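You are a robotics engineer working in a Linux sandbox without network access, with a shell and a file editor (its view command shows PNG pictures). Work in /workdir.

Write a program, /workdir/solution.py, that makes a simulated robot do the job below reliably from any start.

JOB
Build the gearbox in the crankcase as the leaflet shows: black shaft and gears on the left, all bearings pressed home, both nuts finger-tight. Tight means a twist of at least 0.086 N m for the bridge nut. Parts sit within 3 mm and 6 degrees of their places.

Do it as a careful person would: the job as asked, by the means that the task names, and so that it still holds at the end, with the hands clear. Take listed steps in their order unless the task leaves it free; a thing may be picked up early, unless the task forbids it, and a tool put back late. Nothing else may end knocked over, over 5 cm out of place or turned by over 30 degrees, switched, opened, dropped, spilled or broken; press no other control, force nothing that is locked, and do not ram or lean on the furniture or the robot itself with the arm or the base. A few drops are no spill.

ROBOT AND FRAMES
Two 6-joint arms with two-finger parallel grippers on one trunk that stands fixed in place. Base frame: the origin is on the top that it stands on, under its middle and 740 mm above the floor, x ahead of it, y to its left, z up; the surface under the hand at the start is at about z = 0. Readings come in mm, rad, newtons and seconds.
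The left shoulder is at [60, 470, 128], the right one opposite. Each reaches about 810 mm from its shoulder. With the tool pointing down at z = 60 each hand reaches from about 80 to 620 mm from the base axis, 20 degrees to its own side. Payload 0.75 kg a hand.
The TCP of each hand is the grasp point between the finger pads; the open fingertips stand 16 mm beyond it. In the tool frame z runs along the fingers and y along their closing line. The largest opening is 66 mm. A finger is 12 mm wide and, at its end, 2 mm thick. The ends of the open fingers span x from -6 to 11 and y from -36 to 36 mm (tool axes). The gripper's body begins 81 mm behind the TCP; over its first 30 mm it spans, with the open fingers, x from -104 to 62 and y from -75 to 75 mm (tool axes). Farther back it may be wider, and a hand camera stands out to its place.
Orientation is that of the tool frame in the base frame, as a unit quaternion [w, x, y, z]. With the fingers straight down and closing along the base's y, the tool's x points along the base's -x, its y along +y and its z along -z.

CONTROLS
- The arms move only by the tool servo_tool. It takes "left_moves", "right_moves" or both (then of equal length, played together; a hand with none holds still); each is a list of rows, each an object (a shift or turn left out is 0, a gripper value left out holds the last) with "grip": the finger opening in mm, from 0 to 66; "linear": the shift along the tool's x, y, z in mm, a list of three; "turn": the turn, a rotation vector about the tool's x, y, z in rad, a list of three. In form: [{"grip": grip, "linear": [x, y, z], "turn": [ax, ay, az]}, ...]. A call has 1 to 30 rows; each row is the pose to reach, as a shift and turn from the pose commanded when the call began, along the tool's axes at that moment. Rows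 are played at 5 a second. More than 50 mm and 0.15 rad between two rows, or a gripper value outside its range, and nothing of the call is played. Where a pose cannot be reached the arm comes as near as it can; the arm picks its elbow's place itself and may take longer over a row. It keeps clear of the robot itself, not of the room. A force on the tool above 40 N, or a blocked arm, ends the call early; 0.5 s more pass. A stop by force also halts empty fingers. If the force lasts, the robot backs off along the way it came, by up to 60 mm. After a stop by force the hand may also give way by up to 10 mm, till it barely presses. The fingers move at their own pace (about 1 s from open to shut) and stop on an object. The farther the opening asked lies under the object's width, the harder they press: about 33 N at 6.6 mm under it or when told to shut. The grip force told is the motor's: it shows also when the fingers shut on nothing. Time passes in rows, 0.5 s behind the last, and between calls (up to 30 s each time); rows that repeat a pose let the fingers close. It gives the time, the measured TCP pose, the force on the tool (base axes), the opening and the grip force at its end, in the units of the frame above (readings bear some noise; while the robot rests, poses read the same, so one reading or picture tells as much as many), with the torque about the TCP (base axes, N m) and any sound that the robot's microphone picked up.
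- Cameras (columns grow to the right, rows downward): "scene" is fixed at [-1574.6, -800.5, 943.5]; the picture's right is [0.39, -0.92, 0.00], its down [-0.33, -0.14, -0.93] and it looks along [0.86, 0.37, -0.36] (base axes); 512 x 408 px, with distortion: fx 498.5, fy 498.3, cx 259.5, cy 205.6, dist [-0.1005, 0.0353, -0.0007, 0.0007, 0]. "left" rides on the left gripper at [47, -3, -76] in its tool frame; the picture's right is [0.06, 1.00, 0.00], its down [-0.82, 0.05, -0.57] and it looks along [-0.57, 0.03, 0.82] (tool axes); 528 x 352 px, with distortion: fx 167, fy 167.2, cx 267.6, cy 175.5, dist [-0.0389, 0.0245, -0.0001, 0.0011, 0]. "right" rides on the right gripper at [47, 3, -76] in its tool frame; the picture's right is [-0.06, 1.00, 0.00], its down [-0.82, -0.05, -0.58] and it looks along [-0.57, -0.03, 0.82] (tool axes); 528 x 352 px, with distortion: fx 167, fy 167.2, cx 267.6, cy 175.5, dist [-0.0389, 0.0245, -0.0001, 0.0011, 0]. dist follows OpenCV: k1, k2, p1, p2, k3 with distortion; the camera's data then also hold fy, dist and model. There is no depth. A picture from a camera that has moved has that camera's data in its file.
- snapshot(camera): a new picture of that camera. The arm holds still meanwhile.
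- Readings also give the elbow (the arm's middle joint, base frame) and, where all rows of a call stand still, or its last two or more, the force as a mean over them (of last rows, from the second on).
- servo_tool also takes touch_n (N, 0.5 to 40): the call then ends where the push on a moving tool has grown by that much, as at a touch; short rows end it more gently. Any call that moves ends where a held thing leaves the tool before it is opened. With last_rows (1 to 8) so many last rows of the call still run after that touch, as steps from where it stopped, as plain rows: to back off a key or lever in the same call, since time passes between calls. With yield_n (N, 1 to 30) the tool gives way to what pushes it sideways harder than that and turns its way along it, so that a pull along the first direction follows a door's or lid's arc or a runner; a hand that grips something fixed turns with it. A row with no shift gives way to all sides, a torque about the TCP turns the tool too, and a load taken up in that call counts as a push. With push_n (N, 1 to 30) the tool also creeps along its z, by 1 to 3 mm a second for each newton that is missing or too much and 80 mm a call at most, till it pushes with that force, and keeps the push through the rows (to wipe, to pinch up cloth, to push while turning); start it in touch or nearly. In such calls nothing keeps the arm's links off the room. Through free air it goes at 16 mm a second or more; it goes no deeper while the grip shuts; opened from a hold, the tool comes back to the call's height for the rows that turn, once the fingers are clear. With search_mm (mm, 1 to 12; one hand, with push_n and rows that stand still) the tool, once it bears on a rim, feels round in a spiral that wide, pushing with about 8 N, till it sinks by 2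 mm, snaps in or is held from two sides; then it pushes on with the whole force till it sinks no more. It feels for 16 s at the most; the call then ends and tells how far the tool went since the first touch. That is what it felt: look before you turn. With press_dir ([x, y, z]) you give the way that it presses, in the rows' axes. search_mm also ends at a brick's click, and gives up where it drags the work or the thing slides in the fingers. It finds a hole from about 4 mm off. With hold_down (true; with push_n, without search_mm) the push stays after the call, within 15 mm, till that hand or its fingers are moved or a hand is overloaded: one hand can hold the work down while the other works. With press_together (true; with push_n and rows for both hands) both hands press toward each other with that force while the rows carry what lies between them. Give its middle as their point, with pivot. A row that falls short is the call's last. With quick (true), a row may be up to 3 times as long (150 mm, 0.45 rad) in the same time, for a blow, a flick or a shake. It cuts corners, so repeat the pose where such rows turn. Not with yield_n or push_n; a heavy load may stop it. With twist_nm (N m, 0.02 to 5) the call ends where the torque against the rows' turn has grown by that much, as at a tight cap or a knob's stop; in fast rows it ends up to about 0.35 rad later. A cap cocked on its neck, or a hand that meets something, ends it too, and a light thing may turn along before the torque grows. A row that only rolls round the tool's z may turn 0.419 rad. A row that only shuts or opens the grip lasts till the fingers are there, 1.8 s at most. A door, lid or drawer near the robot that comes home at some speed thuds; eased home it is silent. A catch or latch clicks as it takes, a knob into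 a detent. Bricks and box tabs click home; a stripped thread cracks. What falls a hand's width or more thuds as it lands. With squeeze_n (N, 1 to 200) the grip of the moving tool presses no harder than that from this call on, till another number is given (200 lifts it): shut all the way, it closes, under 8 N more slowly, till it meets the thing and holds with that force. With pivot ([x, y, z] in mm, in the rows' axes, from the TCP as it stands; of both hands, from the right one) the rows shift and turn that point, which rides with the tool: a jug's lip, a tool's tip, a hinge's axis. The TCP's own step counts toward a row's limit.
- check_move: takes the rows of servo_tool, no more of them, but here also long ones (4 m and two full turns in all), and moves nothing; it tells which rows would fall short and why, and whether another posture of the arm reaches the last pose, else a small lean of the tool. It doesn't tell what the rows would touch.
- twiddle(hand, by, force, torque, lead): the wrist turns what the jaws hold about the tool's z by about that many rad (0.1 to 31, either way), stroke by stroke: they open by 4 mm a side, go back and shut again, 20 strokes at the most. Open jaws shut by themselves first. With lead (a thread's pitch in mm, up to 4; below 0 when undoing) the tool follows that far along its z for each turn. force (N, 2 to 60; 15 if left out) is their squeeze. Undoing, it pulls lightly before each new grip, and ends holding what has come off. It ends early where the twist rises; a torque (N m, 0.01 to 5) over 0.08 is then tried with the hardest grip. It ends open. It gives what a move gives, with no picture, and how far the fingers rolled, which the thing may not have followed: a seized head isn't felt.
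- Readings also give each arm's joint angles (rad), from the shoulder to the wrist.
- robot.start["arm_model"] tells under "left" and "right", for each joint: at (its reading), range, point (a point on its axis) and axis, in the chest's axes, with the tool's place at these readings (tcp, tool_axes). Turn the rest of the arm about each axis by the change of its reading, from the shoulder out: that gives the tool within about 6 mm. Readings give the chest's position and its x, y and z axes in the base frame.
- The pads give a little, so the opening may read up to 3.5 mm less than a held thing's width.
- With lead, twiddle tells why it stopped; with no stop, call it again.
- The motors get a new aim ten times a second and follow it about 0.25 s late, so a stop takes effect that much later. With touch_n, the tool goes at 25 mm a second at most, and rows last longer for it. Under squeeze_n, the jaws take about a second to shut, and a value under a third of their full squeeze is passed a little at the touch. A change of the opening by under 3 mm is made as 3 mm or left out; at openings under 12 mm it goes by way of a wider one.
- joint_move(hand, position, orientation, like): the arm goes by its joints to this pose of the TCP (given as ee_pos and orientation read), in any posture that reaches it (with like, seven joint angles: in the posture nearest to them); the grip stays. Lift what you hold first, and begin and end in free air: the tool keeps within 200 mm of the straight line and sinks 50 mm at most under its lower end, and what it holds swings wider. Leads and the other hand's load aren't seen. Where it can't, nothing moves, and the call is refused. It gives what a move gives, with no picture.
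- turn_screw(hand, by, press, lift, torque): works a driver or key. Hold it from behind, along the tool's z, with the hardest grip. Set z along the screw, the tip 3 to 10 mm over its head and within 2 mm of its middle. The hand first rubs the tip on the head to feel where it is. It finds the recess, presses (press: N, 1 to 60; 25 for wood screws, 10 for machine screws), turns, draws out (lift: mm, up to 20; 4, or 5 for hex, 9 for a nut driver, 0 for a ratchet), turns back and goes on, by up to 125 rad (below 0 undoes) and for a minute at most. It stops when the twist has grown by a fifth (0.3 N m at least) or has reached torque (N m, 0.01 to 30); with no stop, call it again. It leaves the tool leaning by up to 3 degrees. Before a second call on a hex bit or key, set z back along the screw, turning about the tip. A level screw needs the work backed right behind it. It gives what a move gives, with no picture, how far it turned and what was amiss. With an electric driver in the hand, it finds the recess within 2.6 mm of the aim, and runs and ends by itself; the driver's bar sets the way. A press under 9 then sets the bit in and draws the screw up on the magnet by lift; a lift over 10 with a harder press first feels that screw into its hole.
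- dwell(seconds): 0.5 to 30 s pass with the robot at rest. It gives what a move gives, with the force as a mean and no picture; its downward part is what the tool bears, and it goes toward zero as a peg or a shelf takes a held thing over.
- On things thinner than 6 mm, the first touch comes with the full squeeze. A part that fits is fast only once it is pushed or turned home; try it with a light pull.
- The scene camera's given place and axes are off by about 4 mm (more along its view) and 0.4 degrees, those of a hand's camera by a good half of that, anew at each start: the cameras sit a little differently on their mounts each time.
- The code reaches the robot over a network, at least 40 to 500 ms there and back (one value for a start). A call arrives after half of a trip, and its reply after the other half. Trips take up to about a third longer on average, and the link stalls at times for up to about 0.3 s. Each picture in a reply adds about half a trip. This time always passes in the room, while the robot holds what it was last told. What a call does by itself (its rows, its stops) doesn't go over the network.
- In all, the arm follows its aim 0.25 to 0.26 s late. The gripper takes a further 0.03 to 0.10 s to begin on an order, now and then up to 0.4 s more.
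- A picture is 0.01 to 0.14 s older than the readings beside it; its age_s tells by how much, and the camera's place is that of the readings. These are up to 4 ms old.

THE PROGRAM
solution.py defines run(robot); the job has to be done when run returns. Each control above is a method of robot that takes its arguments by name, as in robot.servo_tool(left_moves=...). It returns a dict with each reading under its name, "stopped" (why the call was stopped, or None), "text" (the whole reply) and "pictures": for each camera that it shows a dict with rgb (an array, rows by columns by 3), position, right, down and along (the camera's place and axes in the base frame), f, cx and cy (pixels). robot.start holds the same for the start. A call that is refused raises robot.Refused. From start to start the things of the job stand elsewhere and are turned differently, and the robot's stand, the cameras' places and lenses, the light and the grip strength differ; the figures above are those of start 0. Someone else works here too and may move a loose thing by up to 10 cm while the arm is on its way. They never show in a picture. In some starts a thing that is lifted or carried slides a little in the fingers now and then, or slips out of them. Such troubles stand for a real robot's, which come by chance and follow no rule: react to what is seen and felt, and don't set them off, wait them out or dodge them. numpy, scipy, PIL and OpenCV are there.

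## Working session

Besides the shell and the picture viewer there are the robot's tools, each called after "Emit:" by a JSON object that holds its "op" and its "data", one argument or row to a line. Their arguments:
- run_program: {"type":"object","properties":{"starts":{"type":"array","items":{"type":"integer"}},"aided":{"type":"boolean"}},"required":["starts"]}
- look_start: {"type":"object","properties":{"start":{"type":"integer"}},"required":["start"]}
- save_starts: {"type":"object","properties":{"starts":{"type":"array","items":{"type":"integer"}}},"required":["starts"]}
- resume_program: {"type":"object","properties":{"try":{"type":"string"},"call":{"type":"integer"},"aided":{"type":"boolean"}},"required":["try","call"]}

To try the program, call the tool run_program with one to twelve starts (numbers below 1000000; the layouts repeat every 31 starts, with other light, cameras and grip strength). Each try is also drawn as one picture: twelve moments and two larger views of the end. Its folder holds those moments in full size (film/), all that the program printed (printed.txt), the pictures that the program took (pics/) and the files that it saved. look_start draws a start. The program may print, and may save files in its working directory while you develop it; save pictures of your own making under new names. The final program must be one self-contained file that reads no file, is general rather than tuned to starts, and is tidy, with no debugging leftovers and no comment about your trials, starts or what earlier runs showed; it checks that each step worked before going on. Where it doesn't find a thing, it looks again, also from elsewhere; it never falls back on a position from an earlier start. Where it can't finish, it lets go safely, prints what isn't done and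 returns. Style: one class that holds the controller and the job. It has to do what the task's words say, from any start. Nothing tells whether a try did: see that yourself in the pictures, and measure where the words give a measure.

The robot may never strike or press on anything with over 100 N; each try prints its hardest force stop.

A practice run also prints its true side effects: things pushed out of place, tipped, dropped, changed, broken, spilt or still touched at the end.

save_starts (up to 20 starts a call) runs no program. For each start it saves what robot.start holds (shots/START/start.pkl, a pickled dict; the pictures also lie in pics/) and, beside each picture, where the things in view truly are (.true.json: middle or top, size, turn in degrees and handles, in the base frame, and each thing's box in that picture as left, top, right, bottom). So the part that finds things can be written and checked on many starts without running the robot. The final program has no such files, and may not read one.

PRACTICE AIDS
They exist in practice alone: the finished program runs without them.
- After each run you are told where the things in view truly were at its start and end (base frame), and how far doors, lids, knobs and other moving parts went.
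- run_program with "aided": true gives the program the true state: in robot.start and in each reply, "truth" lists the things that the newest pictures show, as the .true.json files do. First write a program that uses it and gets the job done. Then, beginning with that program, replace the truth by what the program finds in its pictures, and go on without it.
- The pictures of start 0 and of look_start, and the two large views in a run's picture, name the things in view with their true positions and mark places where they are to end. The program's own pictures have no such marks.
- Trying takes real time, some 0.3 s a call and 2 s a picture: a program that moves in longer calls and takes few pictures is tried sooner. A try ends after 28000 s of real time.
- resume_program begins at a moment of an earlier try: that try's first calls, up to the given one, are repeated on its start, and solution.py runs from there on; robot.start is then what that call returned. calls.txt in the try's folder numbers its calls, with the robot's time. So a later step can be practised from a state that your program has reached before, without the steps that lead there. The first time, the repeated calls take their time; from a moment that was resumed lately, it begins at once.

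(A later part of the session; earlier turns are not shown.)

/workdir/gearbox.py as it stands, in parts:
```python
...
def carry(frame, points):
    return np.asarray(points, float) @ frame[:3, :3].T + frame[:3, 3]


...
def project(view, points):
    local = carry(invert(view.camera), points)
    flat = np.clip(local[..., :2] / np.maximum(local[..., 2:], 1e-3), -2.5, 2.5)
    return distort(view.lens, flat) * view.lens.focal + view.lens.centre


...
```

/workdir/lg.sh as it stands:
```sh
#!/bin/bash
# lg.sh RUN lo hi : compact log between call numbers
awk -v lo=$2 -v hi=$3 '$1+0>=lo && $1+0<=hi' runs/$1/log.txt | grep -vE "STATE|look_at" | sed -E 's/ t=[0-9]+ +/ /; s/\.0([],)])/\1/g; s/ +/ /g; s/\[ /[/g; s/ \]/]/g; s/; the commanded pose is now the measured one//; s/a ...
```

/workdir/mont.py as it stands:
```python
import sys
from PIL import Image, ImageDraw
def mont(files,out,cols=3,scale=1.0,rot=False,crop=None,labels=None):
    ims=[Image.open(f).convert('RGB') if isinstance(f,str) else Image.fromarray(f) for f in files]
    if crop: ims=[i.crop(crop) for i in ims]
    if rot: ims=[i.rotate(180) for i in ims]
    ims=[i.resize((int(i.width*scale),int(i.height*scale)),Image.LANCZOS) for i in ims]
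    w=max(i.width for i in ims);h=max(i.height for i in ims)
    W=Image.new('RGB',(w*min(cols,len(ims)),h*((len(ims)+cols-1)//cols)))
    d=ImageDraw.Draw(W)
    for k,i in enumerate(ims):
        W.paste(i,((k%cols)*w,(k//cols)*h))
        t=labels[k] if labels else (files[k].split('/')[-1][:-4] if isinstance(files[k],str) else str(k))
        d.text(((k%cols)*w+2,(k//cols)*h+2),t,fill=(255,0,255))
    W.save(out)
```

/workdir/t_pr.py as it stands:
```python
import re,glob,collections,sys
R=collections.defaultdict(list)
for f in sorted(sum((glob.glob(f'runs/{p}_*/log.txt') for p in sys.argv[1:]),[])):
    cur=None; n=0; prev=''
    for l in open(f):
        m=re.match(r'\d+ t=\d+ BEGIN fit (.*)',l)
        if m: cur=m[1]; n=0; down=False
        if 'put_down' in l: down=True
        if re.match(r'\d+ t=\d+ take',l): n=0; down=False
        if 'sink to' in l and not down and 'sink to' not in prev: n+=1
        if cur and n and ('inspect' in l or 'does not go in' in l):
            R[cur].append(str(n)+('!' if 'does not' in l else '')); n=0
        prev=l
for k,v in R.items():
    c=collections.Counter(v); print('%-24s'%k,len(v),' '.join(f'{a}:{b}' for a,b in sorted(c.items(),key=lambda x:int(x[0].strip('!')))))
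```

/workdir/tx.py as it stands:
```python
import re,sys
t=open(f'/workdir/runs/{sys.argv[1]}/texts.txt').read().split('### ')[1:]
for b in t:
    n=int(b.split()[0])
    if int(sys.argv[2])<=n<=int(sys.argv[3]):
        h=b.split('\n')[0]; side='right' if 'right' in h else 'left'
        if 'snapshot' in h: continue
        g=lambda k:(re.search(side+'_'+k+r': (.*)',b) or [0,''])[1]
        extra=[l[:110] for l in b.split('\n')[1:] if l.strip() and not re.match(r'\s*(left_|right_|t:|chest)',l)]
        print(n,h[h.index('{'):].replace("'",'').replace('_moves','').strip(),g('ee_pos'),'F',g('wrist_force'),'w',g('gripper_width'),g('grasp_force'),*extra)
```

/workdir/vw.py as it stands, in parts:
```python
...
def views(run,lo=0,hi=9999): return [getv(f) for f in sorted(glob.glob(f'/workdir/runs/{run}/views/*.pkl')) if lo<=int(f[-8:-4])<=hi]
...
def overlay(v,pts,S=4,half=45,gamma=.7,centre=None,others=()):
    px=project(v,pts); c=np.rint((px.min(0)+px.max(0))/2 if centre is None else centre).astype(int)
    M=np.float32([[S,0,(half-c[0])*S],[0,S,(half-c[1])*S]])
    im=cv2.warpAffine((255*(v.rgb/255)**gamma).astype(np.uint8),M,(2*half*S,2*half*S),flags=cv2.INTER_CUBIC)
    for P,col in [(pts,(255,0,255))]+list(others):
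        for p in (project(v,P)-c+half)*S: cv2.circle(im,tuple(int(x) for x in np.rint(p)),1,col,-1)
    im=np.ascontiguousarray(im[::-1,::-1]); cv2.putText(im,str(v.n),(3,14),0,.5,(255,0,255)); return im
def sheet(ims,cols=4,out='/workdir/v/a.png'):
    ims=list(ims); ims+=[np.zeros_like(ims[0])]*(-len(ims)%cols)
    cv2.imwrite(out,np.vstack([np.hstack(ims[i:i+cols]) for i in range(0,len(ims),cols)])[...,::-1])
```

View /workdir/v/a.png

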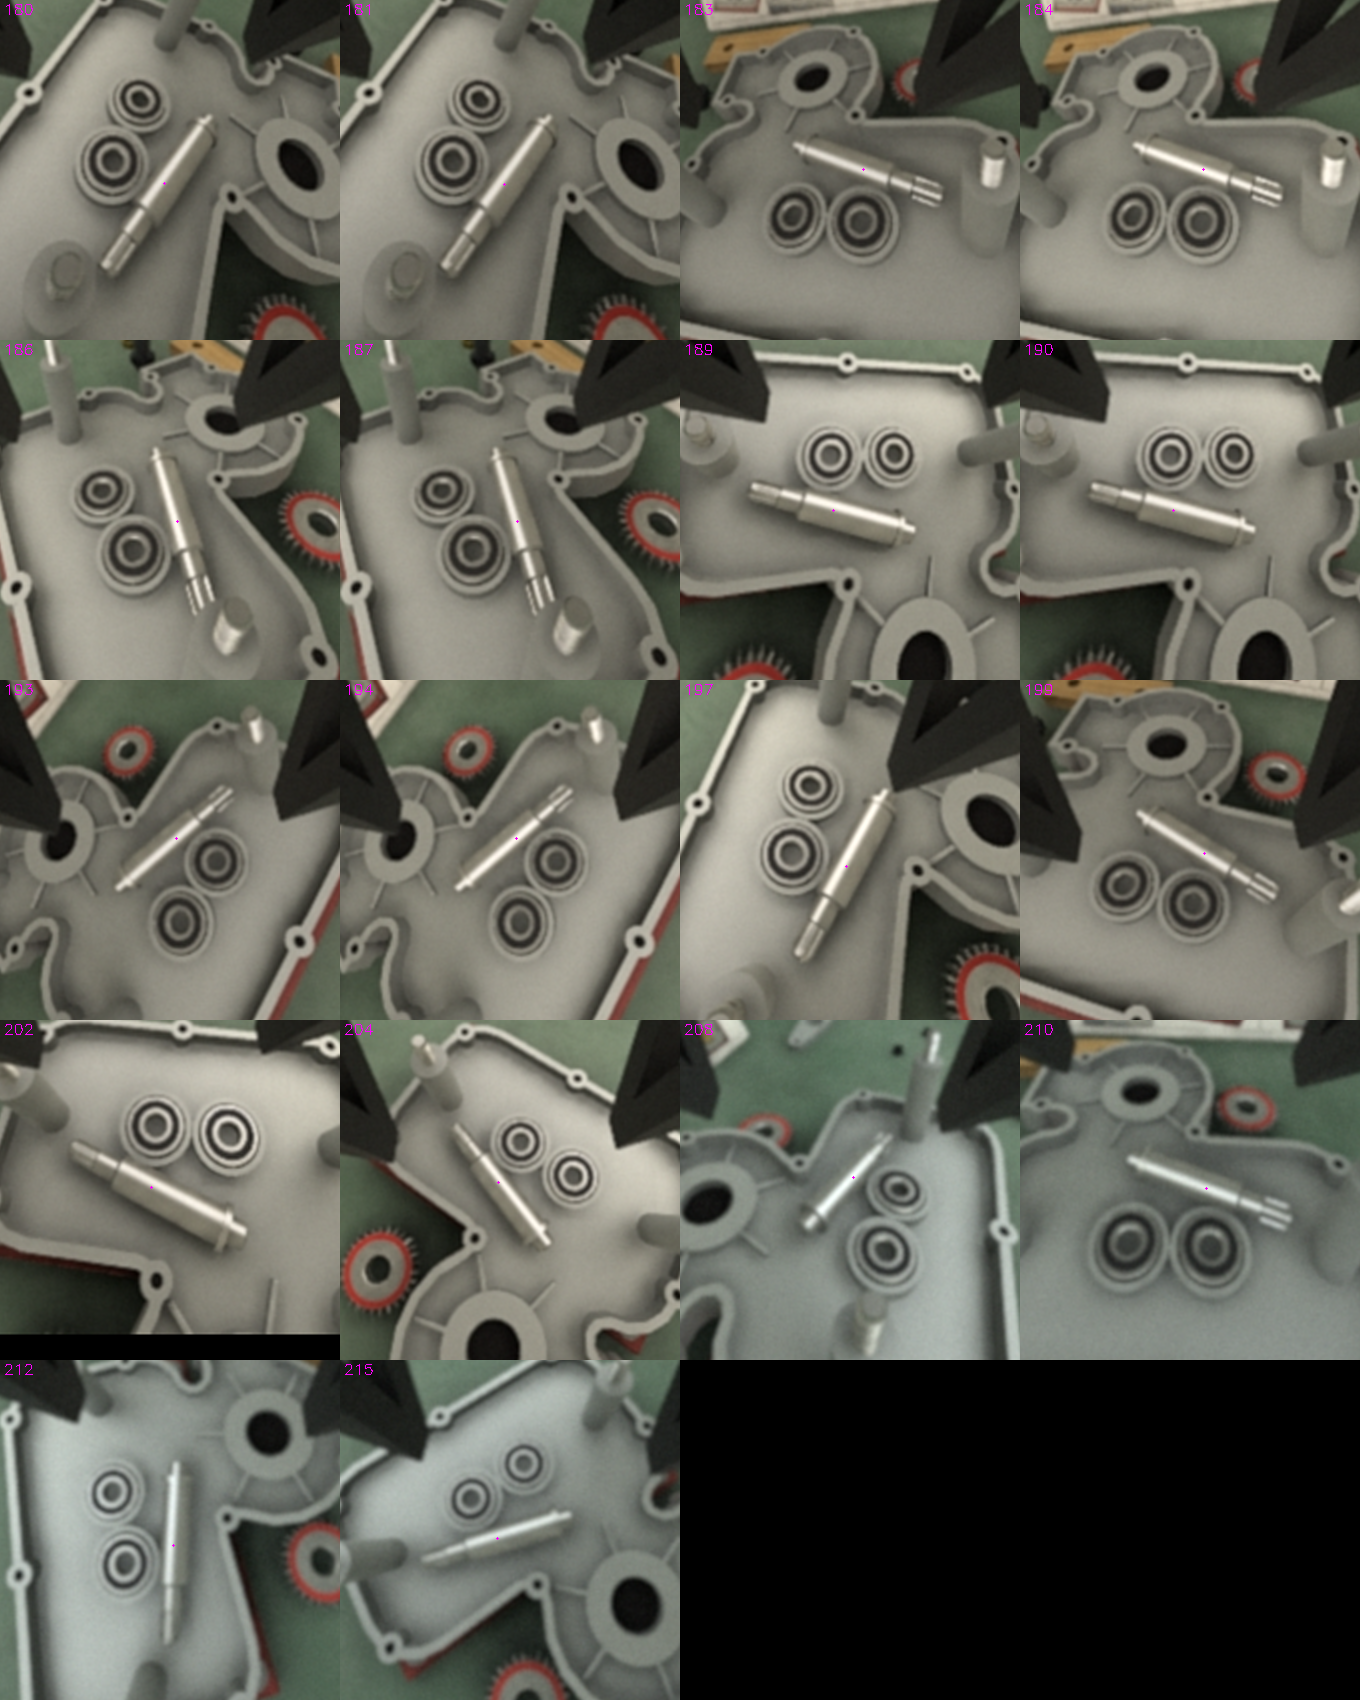

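```bash
cd /workdir && for s in 73 76 79 97 112; do echo "== $s"; n=$(grep -m1 "BEGIN fit output" runs/057_start$s/log.txt | cut -d' ' -f1); ./lg.sh 057_start$s 60 $n 150 | sed 's/ \[\]$//' | grep -v "clear_fallen\|EXPLORED"; done
```

```text
== 73
89 BEGIN fit large bearing -21
89 take left large bearing [235. 219.3 4.4] tilt 0 yaw 0 grip yaw -0.79 lean 0.10
97 width 30.6
97 put_down left large bearing [150. 0. 5.] tilt 0 yaw -101
99 held [0.6 0.2 0.1] [0.1 -0.5 -0.] mid [-118.5 47.1 35.2]
101 sink to -0.6 of -0.5 [0.3 0.2 8.3] [-0.2 0.7]
103 take right large bearing [149.7 0.7 5.] tilt 0 yaw -101 grip yaw -2.88 lean 0.00
111 width 30.6
113 held [-0.1 0.7 -0.2] [0.3 -0.9 -0.] mid [2.2 -21.2 62.1]
118 sink to 6.1 of 5.4 [1.7 2.2 4.8] [-0.2 -0.]
119 held [-0. 0. -0.1] [-0. 0.4 -0.] mid [0.2 -20.1 41.2]
122 inspect (([1.6, -0. , 3.7]), 'tilt 7')
122 FAILURE the large bearing has stuck on its way in
122 BEGIN fit large bearing -21
122 take right large bearing [274.3 -65.4 38.7] tilt 7 yaw 91 grip yaw -0.52 lean 0.00
130 width 30.6
132 held [0. 0.2 -0.1] [0.2 -1.4 -0.] mid [1.8 -21.5 63.2]
138 sink to 3.7 of 3.5 [-0.1 -0.3 7.4] [0.1 0.6]
139 held [-0.8 0. 0.1] [0.1 8.3 0.] mid [0.9 -19.4 38.8]
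142 inspect (([1.3, -0.6, 3.5]), 'tilt 9')
142 FAILURE the large bearing has stuck on its way in
142 BEGIN fit large bearing -21
142 take right large bearing [274.6 -65.7 38.6] tilt 9 yaw 91 grip yaw -0.79 lean 0.00
149 width 31.0
151 held [-0. 0. -0.1] [-0. -0.4 -0.] mid [0.7 -21.2 61.8]
158 sink to 3.3 of 3.8 [-0.5 -0.9 1.8] [0.1 0.4]
159 held [0. -0. -0.] [-0. 0.1 -0.] mid [0.6 -20.2 38.3]
162 inspect (([0.4, 0.4, 1.3]), 'tilt 0')
169 push right 35 snapped True
171 inspect (([0.3, -0.1, -0.4]), 'tilt 1')
171 OK fit large bearing -21 cpu 1
171 BEGIN fit large bearing 21
171 take left large bearing [315.8 98.9 5.] tilt 0 yaw -0 grip yaw -1.05 lean 0.20
179 width 31.0
181 held [0.1 0.1 0.1] [0.1 -0.4 -0.] mid [-1.4 21.5 60.8]
186 sink to 5.4 of 4.9 [-1.8 5.5 0.2] [0.4 0.]
187 held [-0. -0. 0.] [-0. 0.9 0.] mid [0.7 20.8 40.3]
190 inspect (([-0.1, -0.6, 1.1]), 'tilt 0')
200 push right 35 snapped True
202 inspect (([0.4, -0.1, -0.4]), 'tilt 0')
202 OK fit large bearing 21 cpu 2
202 BEGIN fit output shaft -21
202 take left output shaft [392.7 105.2 56.] tilt 0 yaw -0 grip yaw -0.26 lean 0.60
== 76
93 BEGIN fit large bearing -21
93 take right large bearing [283.8 82.5 5.] tilt 0 yaw -0 grip yaw 1.05 lean 0.20
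101 width 30.6
103 held [0.2 0.2 0.] [0.1 -0.5 -0.1] mid [0.9 -17. 69.2]
107 sink to 8.6 of 8.8 [0.2 0.7 1.7] [1.5 0.2]
108 held [0. 0. -0.] [-0. 0.2 -0.] mid [1.4 -20.1 43.1]
111 inspect (([-0. , 1.8, 4.3]), 'tilt 14')
111 FAILURE the large bearing has stuck on its way in
111 BEGIN fit large bearing -21
111 take right large bearing [277.9 -170.2 39.4] tilt 14 yaw 91 grip yaw -0.52 lean 0.00
118 width 30.7
120 held [0.2 0.1 -0.3] [0.2 -2. -0.] mid [0.9 -21.7 61.9]
126 sink to 4.2 of 1.3 [-2.6 -3.5 11.] [1. 0.2]
128 held [-0.2 0. -0.] [-0.1 4.2 -0.] mid [-0.5 -21.3 54.5]
129 FAILURE the large bearing does not go in
129 put_down right large bearing [300. -420. 5.] tilt 0 yaw -168
131 held [0. -0. -0.] [-0. 0.1 -0.] mid [20.7 -268.5 41.7]
133 sink to 0.7 of -0.5 [-0.1 -0.9 7.] [0.8 0.8]
135 BEGIN fit large bearing -21
135 take right large bearing [300.8 -419.2 5.] tilt 0 yaw -168 grip yaw 2.88 lean 0.00
142 width 30.7
144 held [-0.4 0. -0.3] [0.1 -0.5 0.] mid [3.1 -20.9 58.6]
150 sink to 4.2 of 3.5 [1.1 1.2 2.3] [0.5 -0.2]
151 held [0. 0. -0.1] [0. 0.1 -0.] mid [0.3 -20.6 39.]
154 inspect (([0.1, 0.5, 1.2]), 'tilt 0')
162 push right 35 snapped True
164 inspect (([0.1, 0.1, 0.2]), 'tilt 1')
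164 OK fit large bearing -21 cpu 2
164 BEGIN fit large bearing 21
164 take left large bearing [334.9 -18.9 5.] tilt 0 yaw 0 grip yaw -1.31 lean 0.70
172 width 30.7
172 put_down left large bearing [150. -90. 5.] tilt 0 yaw -103
174 held [-0.8 -0. -0.4] [0. 0.6 -0.] mid [-127.5 64.6 44.5]
176 sink to 1.1 of 0.5 [-0.6 4.8 2.6] [1.7 -1.4]
178 take right large bearing [151.7 -91.4 5.] tilt 0 yaw -103 grip yaw 2.36 lean 0.00
187 width 30.7
189 held [0.3 -0. -0.3] [0.1 -0.6 -0.] mid [1.4 21.1 59.3]
195 sink to 2.1 of 2.5 [1.1 1.2 2.1] [0.4 -0.3]
196 held [0.1 0. -0.2] [0.1 0.1 0.] mid [-0.1 20.7 37.3]
199 inspect (([0.1, 0.1, 1.2]), 'tilt 0')
208 push right 35 snapped True
210 inspect (([0.1, 0.1, 0.2]), 'tilt 1')
210 OK fit large bearing 21 cpu 4
210 BEGIN fit output shaft -21
210 take right output shaft [407.4 35.8 56.] tilt 0 yaw 0 grip yaw 1.05 lean 0.60
== 79
89 BEGIN fit large bearing -21
89 take left large bearing [188.3 145.5 5.] tilt 0 yaw 0 grip yaw 0.00 lean 0.10
97 width 30.8
97 put_down left large bearing [150. 30. 5.] tilt 0 yaw -100
99 held [-0.5 0.9 -0.2] [0.2 0. -0.] mid [-122.7 83.5 40.2]
101 sink to 0.1 of -0.5 [-0.4 1.3 6.8] [0.8 0.3]
103 take right large bearing [150.8 30.3 5.] tilt 0 yaw -100 grip yaw 2.36 lean 0.00
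112 width 30.8
113 STOPPED servo_tool stopped in row 10 (right hand): the held thing left the tool
113 FAILURE the large bearing slipped in the fingers
113 BEGIN fit large bearing -21
116 inspect (([1.8, 1.2, 2.]), 'tilt 12')
119 inspect (([1.3, 0.3, 1.7]), 'tilt 12')
119 FAILURE the large bearing has stuck on its way in
119 BEGIN fit large bearing -21
119 take right large bearing [273.1 -73.2 36.8] tilt 12 yaw 89 grip yaw 0.26 lean 0.00
126 width 30.8
128 held [-0.9 -0.5 -1.4] [0.3 -3.4 0.] mid [-0.7 -19.7 63.6]
134 sink to 2.8 of 1.8 [1.6 3.4 2.9] [0.9 1.3]
135 held [0.1 -0. -0.4] [0.2 1.3 0.] mid [0.5 -20. 37.9]
138 inspect (([0.1, 0.1, 1.2]), 'tilt 1')
148 push right 35 snapped True
150 inspect (([0.2, -0.1, 0.1]), 'tilt 1')
150 OK fit large bearing -21 cpu 1
150 BEGIN fit large bearing 21
150 take left large bearing [318.9 104.5 5.] tilt 0 yaw -0 grip yaw 0.79 lean 0.00
158 width 30.8
159 STOPPED servo_tool stopped in row 7 (left hand): the held thing left the tool
159 FAILURE the large bearing slipped in the fingers
159 BEGIN fit large bearing 21
163 inspect None
166 inspect None
169 inspect None
172 inspect None
176 inspect None
176 scan large bearing 1
179 take left large bearing [306.5 116.6 4.9] tilt 0 yaw -0 grip yaw -1.05 lean 0.10
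186 width 30.8
188 held [-0.9 0.5 -0.2] [0.1 0.2 0.] mid [1.1 20.4 62.9]
194 sink to 4.3 of 3.8 [1.6 -3.1 8.1] [0.8 -0.9]
195 held [-0.2 0. 0.2] [0. 1. -0.] mid [0.6 20.2 39.3]
198 inspect (([-0.4, -0.1, 1.1]), 'tilt 0')
207 push right 35 snapped True
209 inspect (([0.1, 0.2, 0.1]), 'tilt 0')
209 OK fit large bearing 21 cpu 3
209 BEGIN fit output shaft -21
209 take left output shaft [403.3 129. 56.] tilt 0 yaw 0 grip yaw -0.79 lean 0.60
== 97
91 take left main shaft [339.2 297.1 16.5] tilt 82 yaw -172 grip yaw -3.14 lean -1.30
99 width 16.0
99 put_down left main shaft [390. 420. 10.9] tilt 96 yaw -160
101 held [-0.2 0.4 -0.1] [0.1 -0.1 0.3] mid [114.9 264. 45.8]
103 sink to 0.2 of -0.5 [0.5 0.1 3.] [0.6 -0.4]
107 BEGIN fit large bearing -21
107 take left large bearing [288.7 363.3 5.] tilt 0 yaw -0 grip yaw -1.05 lean 0.00
114 width 30.8
116 held [0.2 0.1 0.] [0.1 -0.3 0.] mid [0.8 -20.5 59.5]
122 sink to 3.4 of 2.8 [1.1 0.7 9.8] [-0. 0.]
123 held [0. 0. -0.] [0.1 0.1 0.] mid [0.4 -20.9 38.1]
126 inspect (([-0. , -0.1, 1.4]), 'tilt 1')
134 push left 35 snapped True
136 inspect (([-0.3, -0. , -0.1]), 'tilt 0')
136 OK fit large bearing -21 cpu 1
136 BEGIN fit large bearing 21
136 take left large bearing [313.8 297.8 5.] tilt 0 yaw 0 grip yaw 1.57 lean 0.00
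144 width 30.7
147 held [-0.3 0.1 -0.1] [0.1 0.3 -0.] mid [1.3 20.7 61.2]
153 sink to 5.9 of 2.9 [0. 3.8 12.9] [0.2 0.5]
155 held [0.6 -0.1 -0.2] [0.1 -6.2 0.] mid [-0.6 21.4 52.9]
156 FAILURE the large bearing does not go in
156 put_down left large bearing [120. 180. 5.] tilt 0 yaw 102
158 held [-0. -0. 0.] [0.1 -0.5 0.] mid [-153.5 23.9 41.1]
160 sink to 0.6 of -0.5 [-0.6 1.1 7.8] [-1.3 0.3]
162 BEGIN fit large bearing 21
162 take left large bearing [118.8 180.2 5.] tilt 0 yaw 102 grip yaw -3.14 lean 0.00
170 width 30.6
172 held [0.6 0.1 0.1] [0.1 -0.5 -0.] mid [-1.6 19.2 59.3]
178 sink to 3.8 of 3.5 [-1.2 2.6 4.8] [0.2 0.3]
179 held [0. -0.1 -0.1] [0.1 0.1 -0.] mid [0.2 20.1 38.7]
182 inspect (([-0.2, -0.1, 1.2]), 'tilt 1')
189 push left 35 snapped True
191 inspect (([-0.1, 0. , 0.3]), 'tilt 1')
191 OK fit large bearing 21 cpu 1
191 BEGIN fit output shaft -21
191 take left output shaft [432.1 246.5 56.] tilt 0 yaw -0 grip yaw 0.26 lean 0.15
== 112
89 scan main shaft 2
94 BEGIN fit large bearing -21
94 take left large bearing [197.8 121.7 5.] tilt 0 yaw 0 grip yaw -0.52 lean 0.10
101 width 30.6
101 put_down left large bearing [150. -30. 5.] tilt 0 yaw -102
103 held [0.7 -0.1 1.5] [0. 1.7 0.] mid [-127.7 22.1 37.5]
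105 sink to 1.1 of -0.5 [0.3 0.9 8.3] [-0. 0.1]
107 take right large bearing [150. -29.9 5.] tilt 0 yaw -102 grip yaw -3.14 lean 0.00
115 width 30.6
117 held [0.6 0.4 0.2] [0. -0.5 0.] mid [-3.2 -19.5 64.5]
123 sink to 5.8 of 2.6 [-2.7 -3.8 12.7] [0.5 0.5]
125 held [0.6 0. -0.5] [0. -6.8 0.] mid [0.8 -19.6 53.]
126 FAILURE the large bearing does not go in
126 put_down right large bearing [120. -240. 5.] tilt 0 yaw -105
128 held [0.1 0. -0.1] [-0. -0.1 -0.] mid [-156.8 -186.1 43.1]
130 sink to 0.4 of -0.5 [-1.1 1.1 7.7] [-0.4 0.1]
132 BEGIN fit large bearing -21
132 take right large bearing [119.6 -239.8 5.] tilt 0 yaw -105 grip yaw -2.88 lean 0.00
139 width 30.6
141 held [0.9 0.1 0.2] [0.1 -0.6 -0.] mid [-1.4 -20.5 60.]
147 sink to 3.4 of 3.3 [0.3 1. 2.4] [0.4 -0.]
148 held [0.1 0. -0.2] [0. 0.2 -0.] mid [0.3 -20.3 38.3]
151 inspect (([-0.1, 0.1, 1.3]), 'tilt 1')
159 push right 35 snapped True
161 inspect (([0.2, 0. , -0.3]), 'tilt 0')
161 OK fit large bearing -21 cpu 2
161 BEGIN fit large bearing 21
161 take left large bearing [257. 110.3 5.] tilt 0 yaw 0 grip yaw -2.09 lean 0.10
169 width 30.6
171 held [0. -0.1 0.1] [0.1 0. -0.] mid [0.6 20.1 62.6]
177 sink to 3.4 of 3.3 [-3.6 5.9 1.6] [-0.1 -0.1]
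178 held [-0. -0. -0.] [0.1 0.8 -0.] mid [0.6 20.4 39.3]
181 inspect (([-0.4, -0.2, 0.9]), 'tilt 1')
191 push right 35 snapped True
193 inspect (([0.3, 0.1, -0.]), 'tilt 1')
193 OK fit large bearing 21 cpu 2
193 BEGIN fit output shaft -21
193 take left output shaft [395.7 174.5 56.] tilt 0 yaw -0 grip yaw -0.79 lean 0.60
```

```bash
cd /workdir && python3 t_pr.py 057; grep -h "sink to" runs/057_*/log.txt | wc -l
```

```text
large bearing -21        17 1:15 1!:2
large bearing 21         13 1:12 1!:1
output shaft -21         11 1:9 2:1 4:1
main shaft 21            11 1:7 2:2 4:1 6:1
white gear -21           11 1:11
red silver gear -21      11 1:9 2:2
red black gear 21        11 1:11
yellow silver gear -21   11 1:11
yellow black gear 21     11 1:11
blue silver gear -21     11 1:10 3:1
blue black gear 21       11 1:11
spacer -21               11 1:9 2:2
spacer 21                11 1:10 2:1
bridge 0                 11 1:6 2:3 4:1 8:1
small bearing -21        11 1:11
small bearing 21         11 1:11
nut -82                  11 1:11
nut 82                   11 1:11
sprocket -21             11 1:5 2:3 3:3
328
```

```bash
cd /workdir && python3 tx.py 057_start76 94 108 | cut -c1-100; python3 tx.py 057_start73 104 119 | cut -c1-100; grep -h -A3 "take .* large bearing" runs/05[67]_*/log.txt | grep "sink to" | sed -E 's/.*of ([-0-9.]+) .*/\1/' | sort -n | tr '\n' ' '; for s in 63 68 70 73 76 79 80 97 100 106 112; do n=$(grep -m1 "BEGIN fit bridge" runs/057_start$s/log.txt | cut -d' ' -f1); m=$(grep -m1 "OK fit bridge" runs/057_start$s/log.txt | cut -d' ' -f1); [ $((m-n)) -gt 55 ] && { echo == $s;  ./lg.sh 057_start$s $n $m 150; }; done
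```

```text
94 {right: 14} [285.9, 75.7, 59.1] F [-3.8, -10.4, -0.7] w 44.0 0.0 right joints allow a turn about 
96 {right: 4} [284.5, 81.4, 34.1] F [0.1, -0.2, 2.4] w 44.0 0.0 right joints allow a turn about the 
97 {right: 2} [284.2, 77.7, 27.0] F [0.5, 2.5, 2.4] w 44.0 0.0 right joints allow a turn about the t
98 {right: 2} [284.9, 77.2, 24.4] F [0.2, 1.6, 2.2] w 44.0 0.1 right joints allow a turn about the t
99 {right: 2} [283.9, 74.4, 17.9] F [1.9, 5.3, 4.4] w 44.0 0.0 right joints allow a turn about the t
100 {right: 4, squeeze_n: 200} [283.7, 74.5, 17.8] F [1.1, 2.9, 3.1] w 30.7 33.0 right joints allow 
101 {right: 5} [282.7, 70.7, 42.7] F [0.3, -0.3, -4.1] w 30.6 33.1 right joints allow a turn about t
102 {right: 18} [276.1, -175.1, 81.6] F [1.3, 1.2, 2.6] w 30.6 33.0 right joints allow a turn about 
104 {right: 3} [275.0, -179.3, 64.8] F [-1.4, -1.9, -0.3] w 30.6 32.9 right joints allow a turn abou
105 {right: 2} [276.0, -178.0, 63.5] F [-0.9, -0.8, 1.1] w 30.6 33.3 right joints allow a turn about
106 {right: 2} [276.1, -177.5, 60.1] F [0.2, 0.4, 2.0] w 30.6 32.9 right joints allow a turn about t
107 {right: 2} [277.2, -177.2, 55.9] F [0.2, 0.7, 1.7] w 30.6 33.0 right joints allow a turn about t
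104 {left: 22} [336.8, 424.0, 265.3] F [5.5, -0.5, 2.9] w 43.6 0.1 left joints allow a turn about th
105 {right: 21} [155.6, -5.6, 51.1] F [-0.1, 1.2, 2.8] w 43.9 0.1 right joints allow a turn about th
107 {right: 3} [153.1, -2.2, 34.0] F [0.3, 0.5, 2.0] w 43.9 0.1 right joints allow a turn about the 
108 {right: 2} [153.1, -3.1, 28.0] F [0.7, 1.3, 1.8] w 43.9 0.1 right joints allow a turn about the 
109 {right: 2} [153.1, -2.3, 21.8] F [-0.3, 1.8, 3.0] w 43.9 0.0 right joints allow a turn about the
110 {right: 4, squeeze_n: 200} [153.4, -3.0, 19.8] F [0.5, 0.1, 3.4] w 30.6 33.3 right joints allow 
111 {right: 6} [153.6, -3.9, 49.2] F [0.0, 0.8, -4.1] w 30.6 33.0 right joints allow a turn about th
112 {right: 13} [280.8, -72.6, 77.2] F [4.8, 7.8, -0.5] w 30.6 32.8 right joints allow a turn about 
114 {right: 3} [277.0, -70.7, 72.5] F [-0.3, -1.8, 1.8] w 30.6 33.0 right joints allow a turn about 
115 {right: 2} [280.4, -70.7, 66.7] F [0.8, 0.9, 2.9] w 30.6 33.2 right joints allow a turn about th
116 {right: 2} [279.1, -70.7, 61.8] F [0.3, 0.6, 1.5] w 30.6 33.0 right joints allow a turn about th
117 {right: 2} [279.2, -70.7, 59.1] F [0.5, -0.1, 1.7] w 30.6 33.2 right joints allow a turn about t
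118 {right: 2} [279.0, -71.5, 56.2] F [1.7, 2.2, 4.8] w 30.6 33.0 right joints allow a turn about th
1.3 1.8 2.5 2.6 2.6 2.7 2.8 2.8 2.8 2.8 2.9 2.9 2.9 2.9 2.9 3.1 3.1 3.2 3.2 3.3 3.3 3.3 3.3 3.4 3.4 3.5 3.5 3.5 3.5 3.5 3.6 3.6 3.6 3.6 3.7 3.7 3.7 3.8 3.8 3.8 3.8 3.8 3.8 3.8 3.8 3.9 4.0 4.1 4.4 4.5 4.7 4.9 5.4 8.8 == 80
475 inspect (([0. , 0. , 0.7]), 'tilt 0')
475 OK fit spacer 21 cpu 1 []
475 BEGIN fit bridge 0
475 take right bridge [490.9 -280.6 5.] tilt 0 yaw 27 grip yaw 0.00 lean 0.45
483 width 40.3
486 held [0.1 -0.1 0.1] [0. 0.1 0.1] mid [1.5 1.4 144.6] []
493 sink to 22.8 of 0.5 [-0.5 -5.2 10.8] [-0.1 0.4]
495 held [-0. 0. 0.1] [-0. 0.8 0.] mid [-0.5 2.4 139.1] []
499 sink to 33.4 of 0.5 [3.4 4.7 -0.9] [0.8 -0.2]
501 held [-0. -0. 0.] [-0. -0. 0.] mid [1.3 1.4 139.2] []
508 sink to 22.8 of 0.5 [-1.1 -5.8 12.4] [-0. -0.5]
510 held [-0. -0. 0.] [0. 0.4 0.] mid [0.1 1.6 135.1] []
519 sink to 21.2 of 0.5 [1.2 2.3 7.4] [-0.3 0.8]
521 held [-0. 0. -0.] [-0. -0.2 -0.] mid [-0.1 0.3 138.4] []
528 sink to 21.6 of 0.5 [-0.2 -2.7 8.7] [1.1 -0.3]
530 held [-0. -0. 0.] [-0. 0. 0.] mid [-0.6 1. 137.4] []
536 sink to 22.3 of 0.5 [0.4 0. 10.5] [-0.6 0.]
538 held [-0. -0. 0.] [-0. 0.3 0.] mid [0.2 0.6 136.4] []
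543 sink to 23.5 of 0.5 [0.6 0.3 5.2] [0.8 0.4]
545 held [-0. 0. -0.] [-0. 0.4 0.] mid [0.8 4.4 137.7] []
561 sink to 0.5 of 0.5 [2. 3.5 6.5] [-0.5 0.7]
562 held [0. -0. -0.] [-0. -0.4 0.1] mid [0.1 -0.3 105.6] []
565 inspect (([-0. , 0.1, 0.3]), 'tilt 0')
565 OK fit bridge 0 cpu 5 []
565 BEGIN fit small bearing -21
565 take left small bearing [345.7 435.1 4.] tilt 0 yaw -0 grip yaw 0.79 lean 0.10
```

```bash
cd /workdir && grep -E "strays [0-9]+ (output shaft|bridge)" runs/05[01]_*/log.txt | sed -E 's/ t=[0-9]+ +strays//; s/runs\///; s/\/log.txt//; s/ +/ /g' | awk -F: '{c[$1]++; if(c[$1]<=3) print}' | cut -c1-290; cat t_d.py | head -50; cat inj.py drop.py
```

```text
051_start32:244 233 output shaft [321.2 -52.6 45.4] 125 cpu 250 0.71 [328.9 -94.7 44.2] tilt 90 yaw 86 ; 0.66 [329.9 -94.6 46.4] tilt 88 yaw -88 ; 0.64 [326. -68. 77.7] tilt 38 yaw 96 TRUE [([324.0, -82.0, 39.0], 92, 176.0)]
051_start32:255 244 output shaft [328.9 -94.7 44.2] 18 cpu 19 0.77 [329.4 -94.1 43.3] tilt 90 yaw 87 ; 0.61 [323. -91.2 82. ] tilt 44 yaw 95 ; 0.55 [ 328.3 -106.6 48.7] tilt 97 yaw -87 TRUE [([324.0, -82.0, 39.0], 92, 176.0)]
051_start32:266 255 output shaft [329.9 -94.6 46.4] 18 cpu 16 0.75 [329.6 -95. 45.3] tilt 88 yaw -88 ; 0.62 [328.9 -93.7 44.6] tilt 88 yaw 86 ; 0.60 [ 344.7 -107. 81.1] tilt 42 yaw -79 TRUE [([324.0, -82.0, 39.0], 92, 176.0)]
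051_start37:255 244 output shaft [316.7 -51. 45.4] 125 cpu 250 0.65 [ 371.4 -170.5 57.6] tilt 150 yaw -73 ; 0.59 [343.6 25.6 90.7] tilt 22 yaw -131 ; 0.58 [222.9 -37.2 60.2] tilt 104 yaw -97 TRUE [([304.0, -49.0, 79.0], 0, -92.0)]
051_start37:264 255 output shaft [ 371.4 -170.5 57.6] 18 cpu 16 0.67 [ 370.3 -170.6 60.7] tilt 146 yaw -70 ; 0.42 [ 358.1 -178.7 62.5] tilt 31 yaw -42 ; 0.41 [ 357.6 -188.1 27.3] tilt 98 yaw -40 TRUE [([304.0, -49.0, 79.0], 0, -92.0)]
051_start37:277 264 output shaft [343.6 25.6 90.7] 18 cpu 17 0.67 [355.2 42.2 94.5] tilt 10 yaw -113 ; 0.61 [328. 42.3 69.1] tilt 168 yaw 63 ; 0.60 [347.9 46.1 74.3] tilt 115 yaw 170 TRUE [([304.0, -49.0, 79.0], 0, -92.0)]
051_start44:256 244 output shaft [319.5 150.7 45.4] 125 cpu 246 0.68 [364. 103.5 41. ] tilt 127 yaw -22 ; 0.65 [321.8 107.2 57.6] tilt 72 yaw 87 ; 0.65 [360.2 119.7 45.1] tilt 51 yaw 131 TRUE [([308.0, 119.0, 39.0], 92, 5.0)]
051_start44:267 256 output shaft [364. 103.5 41. ] 18 cpu 16 0.67 [357.3 88.1 46.9] tilt 41 yaw 176 ; 0.67 [365.1 103.4 39.9] tilt 126 yaw -23 ; 0.57 [378.7 116.4 50.1] tilt 41 yaw 114 TRUE [([308.0, 119.0, 39.0], 92, 5.0)]
051_start44:278 267 output shaft [321.8 107.2 57.6] 18 cpu 18 0.69 [321.7 105.7 57.8] tilt 71 yaw 89 ; 0.65 [307.3 121.5 73.1] tilt 43 yaw -94 ; 0.60 [338.7 90.4 82.1] tilt 134 yaw 100 TRUE [([308.0, 119.0, 39.0], 92, 5.0)]
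051_start45:817 806 bridge [ 323.2 -150. 45.4] 125 cpu 206 0.60 [ 350.2 -179. 49.6] tilt 2 yaw 121 ; 0.47 [ 397.5 -162.4 49.5] tilt 5 yaw 66 ; 0.43 [ 321.5 -144.5 54.8] tilt 19 yaw 105 TRUE [([346.0, -175.0, 49.0], 180, -60.0)]
051_start45:826 817 bridge [ 350.2 -179. 49.6] 18 cpu 17 0.70 [ 350.1 -178.8 49.4] tilt 1 yaw 120 ; 0.42 [ 358.1 -193.3 104.5] tilt 1 yaw 17 ; 0.38 [ 348.1 -175.7 109.9] tilt 20 yaw 150 TRUE [([346.0, -175.0, 49.0], 180, -60.0)]
051_start45:945 936 bridge [ 320. -225. 45.4] 125 cpu 185 0.57 [ 350.2 -179.2 49.6] tilt 2 yaw 121 ; 0.45 [ 347.2 -179.6 72.9] tilt 31 yaw 122 ; 0.43 [ 343.6 -218.8 66.6] tilt 21 yaw 44 TRUE [([346.0, -175.0, 49.0], 180, -60.0)]
051_start48:196 185 output shaft [403.6 129.7 56. ] 18 cpu 15 1.27 [403.6 129.4 56.1] tilt 0 yaw 147 ; 0.61 [407.7 118.3 61. ] tilt 162 yaw -34 ; 0.58 [389.1 150.4 32.7] tilt 112 yaw -94 TRUE [([406.0, 133.0, 56.0], 0, -90.0)]
051_start48:248 237 output shaft [317.7 -53. 45.4] 125 cpu 253 0.64 [344.1 23.1 91.5] tilt 23 yaw -132 ; 0.62 [375.8 -98.6 52.6] tilt 22 yaw 117 ; 0.61 [380.1 -98.6 53.9] tilt 147 yaw -56 TRUE [([307.0, -39.0, 79.0], 0, -93.0)]
051_start48:261 248 output shaft [344.1 23.1 91.5] 18 cpu 19 0.78 [356.5 40.3 93.4] tilt 11 yaw -117 ; 0.63 [329.4 41.7 75. ] tilt 170 yaw 64 ; 0.49 [325.6 42.6 91.8] tilt 75 yaw -179 TRUE [([307.0, -39.0, 79.0], 0, -93.0)]
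051_start49:682 672 bridge [ 411.8 -378.3 5. ] 18 cpu 16 1.34 [ 411.9 -378.3 5.3] tilt 0 yaw 36 ; 0.45 [ 405.1 -365.8 22.7] tilt 14 yaw 45 ; 0.41 [ 416.4 -385.9 24.7] tilt 25 yaw 44 TRUE [([404.0, -380.0, 5.0], 0, 35.0)]
from vw import *
import re,ast
def drops():
    out=[]
    for s in (1,6,8,18):
        for l in open(f'runs/049_start{s}/log.txt'):
            m=re.match(r'(\d+) t=\d+ DROP (.*) \| (\d+) .* at \[(.*?)\] case \[(.*?)\] (.*)',l)
            if m: out.append(Record(run=f'049_start{s}',name=m[2],lo=int(m[3]),hi=int(m[1]),at=np.array(m[4].split(),float),case=np.array(m[5].split(),float),truth=ast.literal_eval(m[6])))
    return out
if __name__=='__main__':
    D=drops(); ims=[]
    for i in (3,4,17,20,25,29,34,38):
        d=D[i]; vs=views(d.run,d.lo,d.hi); print(i,d.run,d.name,d.at,len(vs)); v=vs[0]
        ims.append(overlay(v,np.array([np.r_[d.case+d.at[:2],30]]),S=2,half=95))
    sheet(ims)
"""dev only: whole job with a few parts dropped on their way over the crankcase."""
from dev import *
class Inj(Dev):
    armed=None; count=4; cap=4500; plan=None
    def call(s,control,**k):
        if s.armed and control=='servo_tool':
            arm=s.armed; key=arm.side+'_moves'
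            if key in k and arm.load:
                rows=k[key]; base=chain(arm,arm.command)[0]; fix=s.tool(arm)@invert(chain(arm,arm.angles)[0])
                P=np.array([carry(fix@base,r.get('linear',[0,0,0])) for r in rows]); d=np.linalg.norm((P-s.aim)[:,:2],axis=1)
                ok=np.flatnonzero(d<s.dist)
                if len(ok) and len(rows)>1:
                    s.armed=None; i=int(ok[0]); w=float(min(66,arm.width+7))
                    k[key]=rows[:i+1][-22:]+[dict(rows[i],grip=w)]*3+[dict(rows[i],grip=0.)]*4
                    name=arm.load.name; Dev.call(s,control,**k); s.L('INJECTED',name,'at',P[i]-s.case[:3,3]); return 'lost'
        return Dev.call(s,control,**k)
    def insert(s,way,step):
        if s.plan is None:
            s.rng=np.random.default_rng(int(os.getcwd().split('start')[-1])); s.plan=[(st.name,round(st.place[1,3])) for st in s.rng.choice(leaflet_steps(),s.count,replace=False)]; s.L('PLAN',s.plan)
        key=(step.name,round(step.place[1,3]))
        if key in s.plan:
            s.plan.remove(key); s.armed=way.arm; s.aim=step.frame[:3,3]; s.dist=s.rng.choice([15,45,70,100])
        try: Dev.insert(s,way,step)
        finally: s.armed=None
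"""dev only: builds the first steps, then drops parts on their way and photographs where they land."""
from dev import *
class Dropped(Exception): pass
class Drop(Dev):
    armed=None; first=6
    def call(s,control,**k):
        if s.armed and control=='servo_tool':
            arm=s.armed; key=arm.side+'_moves'
            if key in k:
                s.armed=None; rows=k[key]; i=s.rng.integers(int(len(rows)*.35),len(rows)-2)
                k[key]=rows[:i]+[dict(r,grip=float(min(66,arm.width+8))) for r in rows[i:i+2]]
                Dev.call(s,control,**k); arm.command=arm.angles.copy(); raise Dropped(i,len(rows))
        return Dev.call(s,control,**k)
    def build(s):
        s.rng=np.random.default_rng(int(os.getcwd().split('start')[-1])); steps=leaflet_steps(); s.explore()
        for step in steps: step.frame=s.case@step.place
        for name in dict.fromkeys(st.name for st in steps): s.search(name)
        for step in steps[:s.first]:
            if not s.attempt(s.fit,step): return steps
        s.search=lambda name: True
        rest=steps[s.first:]; order=sorted(range(len(rest)),key=lambda i:PARTS[rest[i].name].radius+PARTS[rest[i].name].length)
        for step in [rest[i] for i in order]:
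            if not s.loose(step.name): continue
            try:
                way=s.fetch(step); arm=way.arm; s.armed=arm; s.bring(arm,step.frame,step.rise,way.yaw)
            except Failure as f:
                s.armed=None; s.L('FAILURE',f)
                for a in s.arms:
                    if a.load: s.forget(s.unload(a))
                continue
            except Dropped as d:
                thing=s.unload(arm); s.forget(thing); p=middle(PARTS[step.name],thing.frame); n0=s.robot.n
                for swing in (.8,-.8,2.2,-2.2,0): s.look_at(p*(1,1,0)+Z*20,swing,height=165)
                s.L('DROP',step.name,'|',n0,d.args,'at',p-s.case[:3,3],'case',s.case[:2,3],truth(s,step.name))
        del s.search
        return []
```

```bash
cd /workdir && cat > sd.py <<'E'
from vw import *
# run, first and last view of the hunt, true middle against the crankcase, tilt, yaw of the axis
SD=[('057_start67',203,215,'output shaft',(31,-19,39),92,None),('051_start32',234,244,'output shaft',(48,-32,39),92,None),('051_start44',245,256,'output shaft',(32,-31,39),92,None),
    ('051_start37',245,255,'output shaft',(28,1,79),0,0),('051_start48',238,248,'output shaft',(31,11,79),0,0),('051_start45',807,817,'bridge',(70,-25,49),0,120)]
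if __name__=='__main__':
    ims=[]
    for run,lo,hi,name,p,tilt,yaw in SD[1:]:
        vs=views(run,lo,hi); print([v.n for v in vs])
        for v in (vs+vs)[:5]:
            c=np.rint(project(v,carry(v.case,p))).astype(int)
            ims.append(overlay(v,carry(v.case,[p]),S=2,half=70,gamma=1,centre=c))
    sheet(ims,5)
E
python3 sd.py
```

```text
[235, 238, 240, 242, 244]
[247, 249, 251, 253, 256]
[246, 249, 251, 253, 255]
[239, 242, 244, 246, 248]
[808, 811, 813, 815, 817]
```

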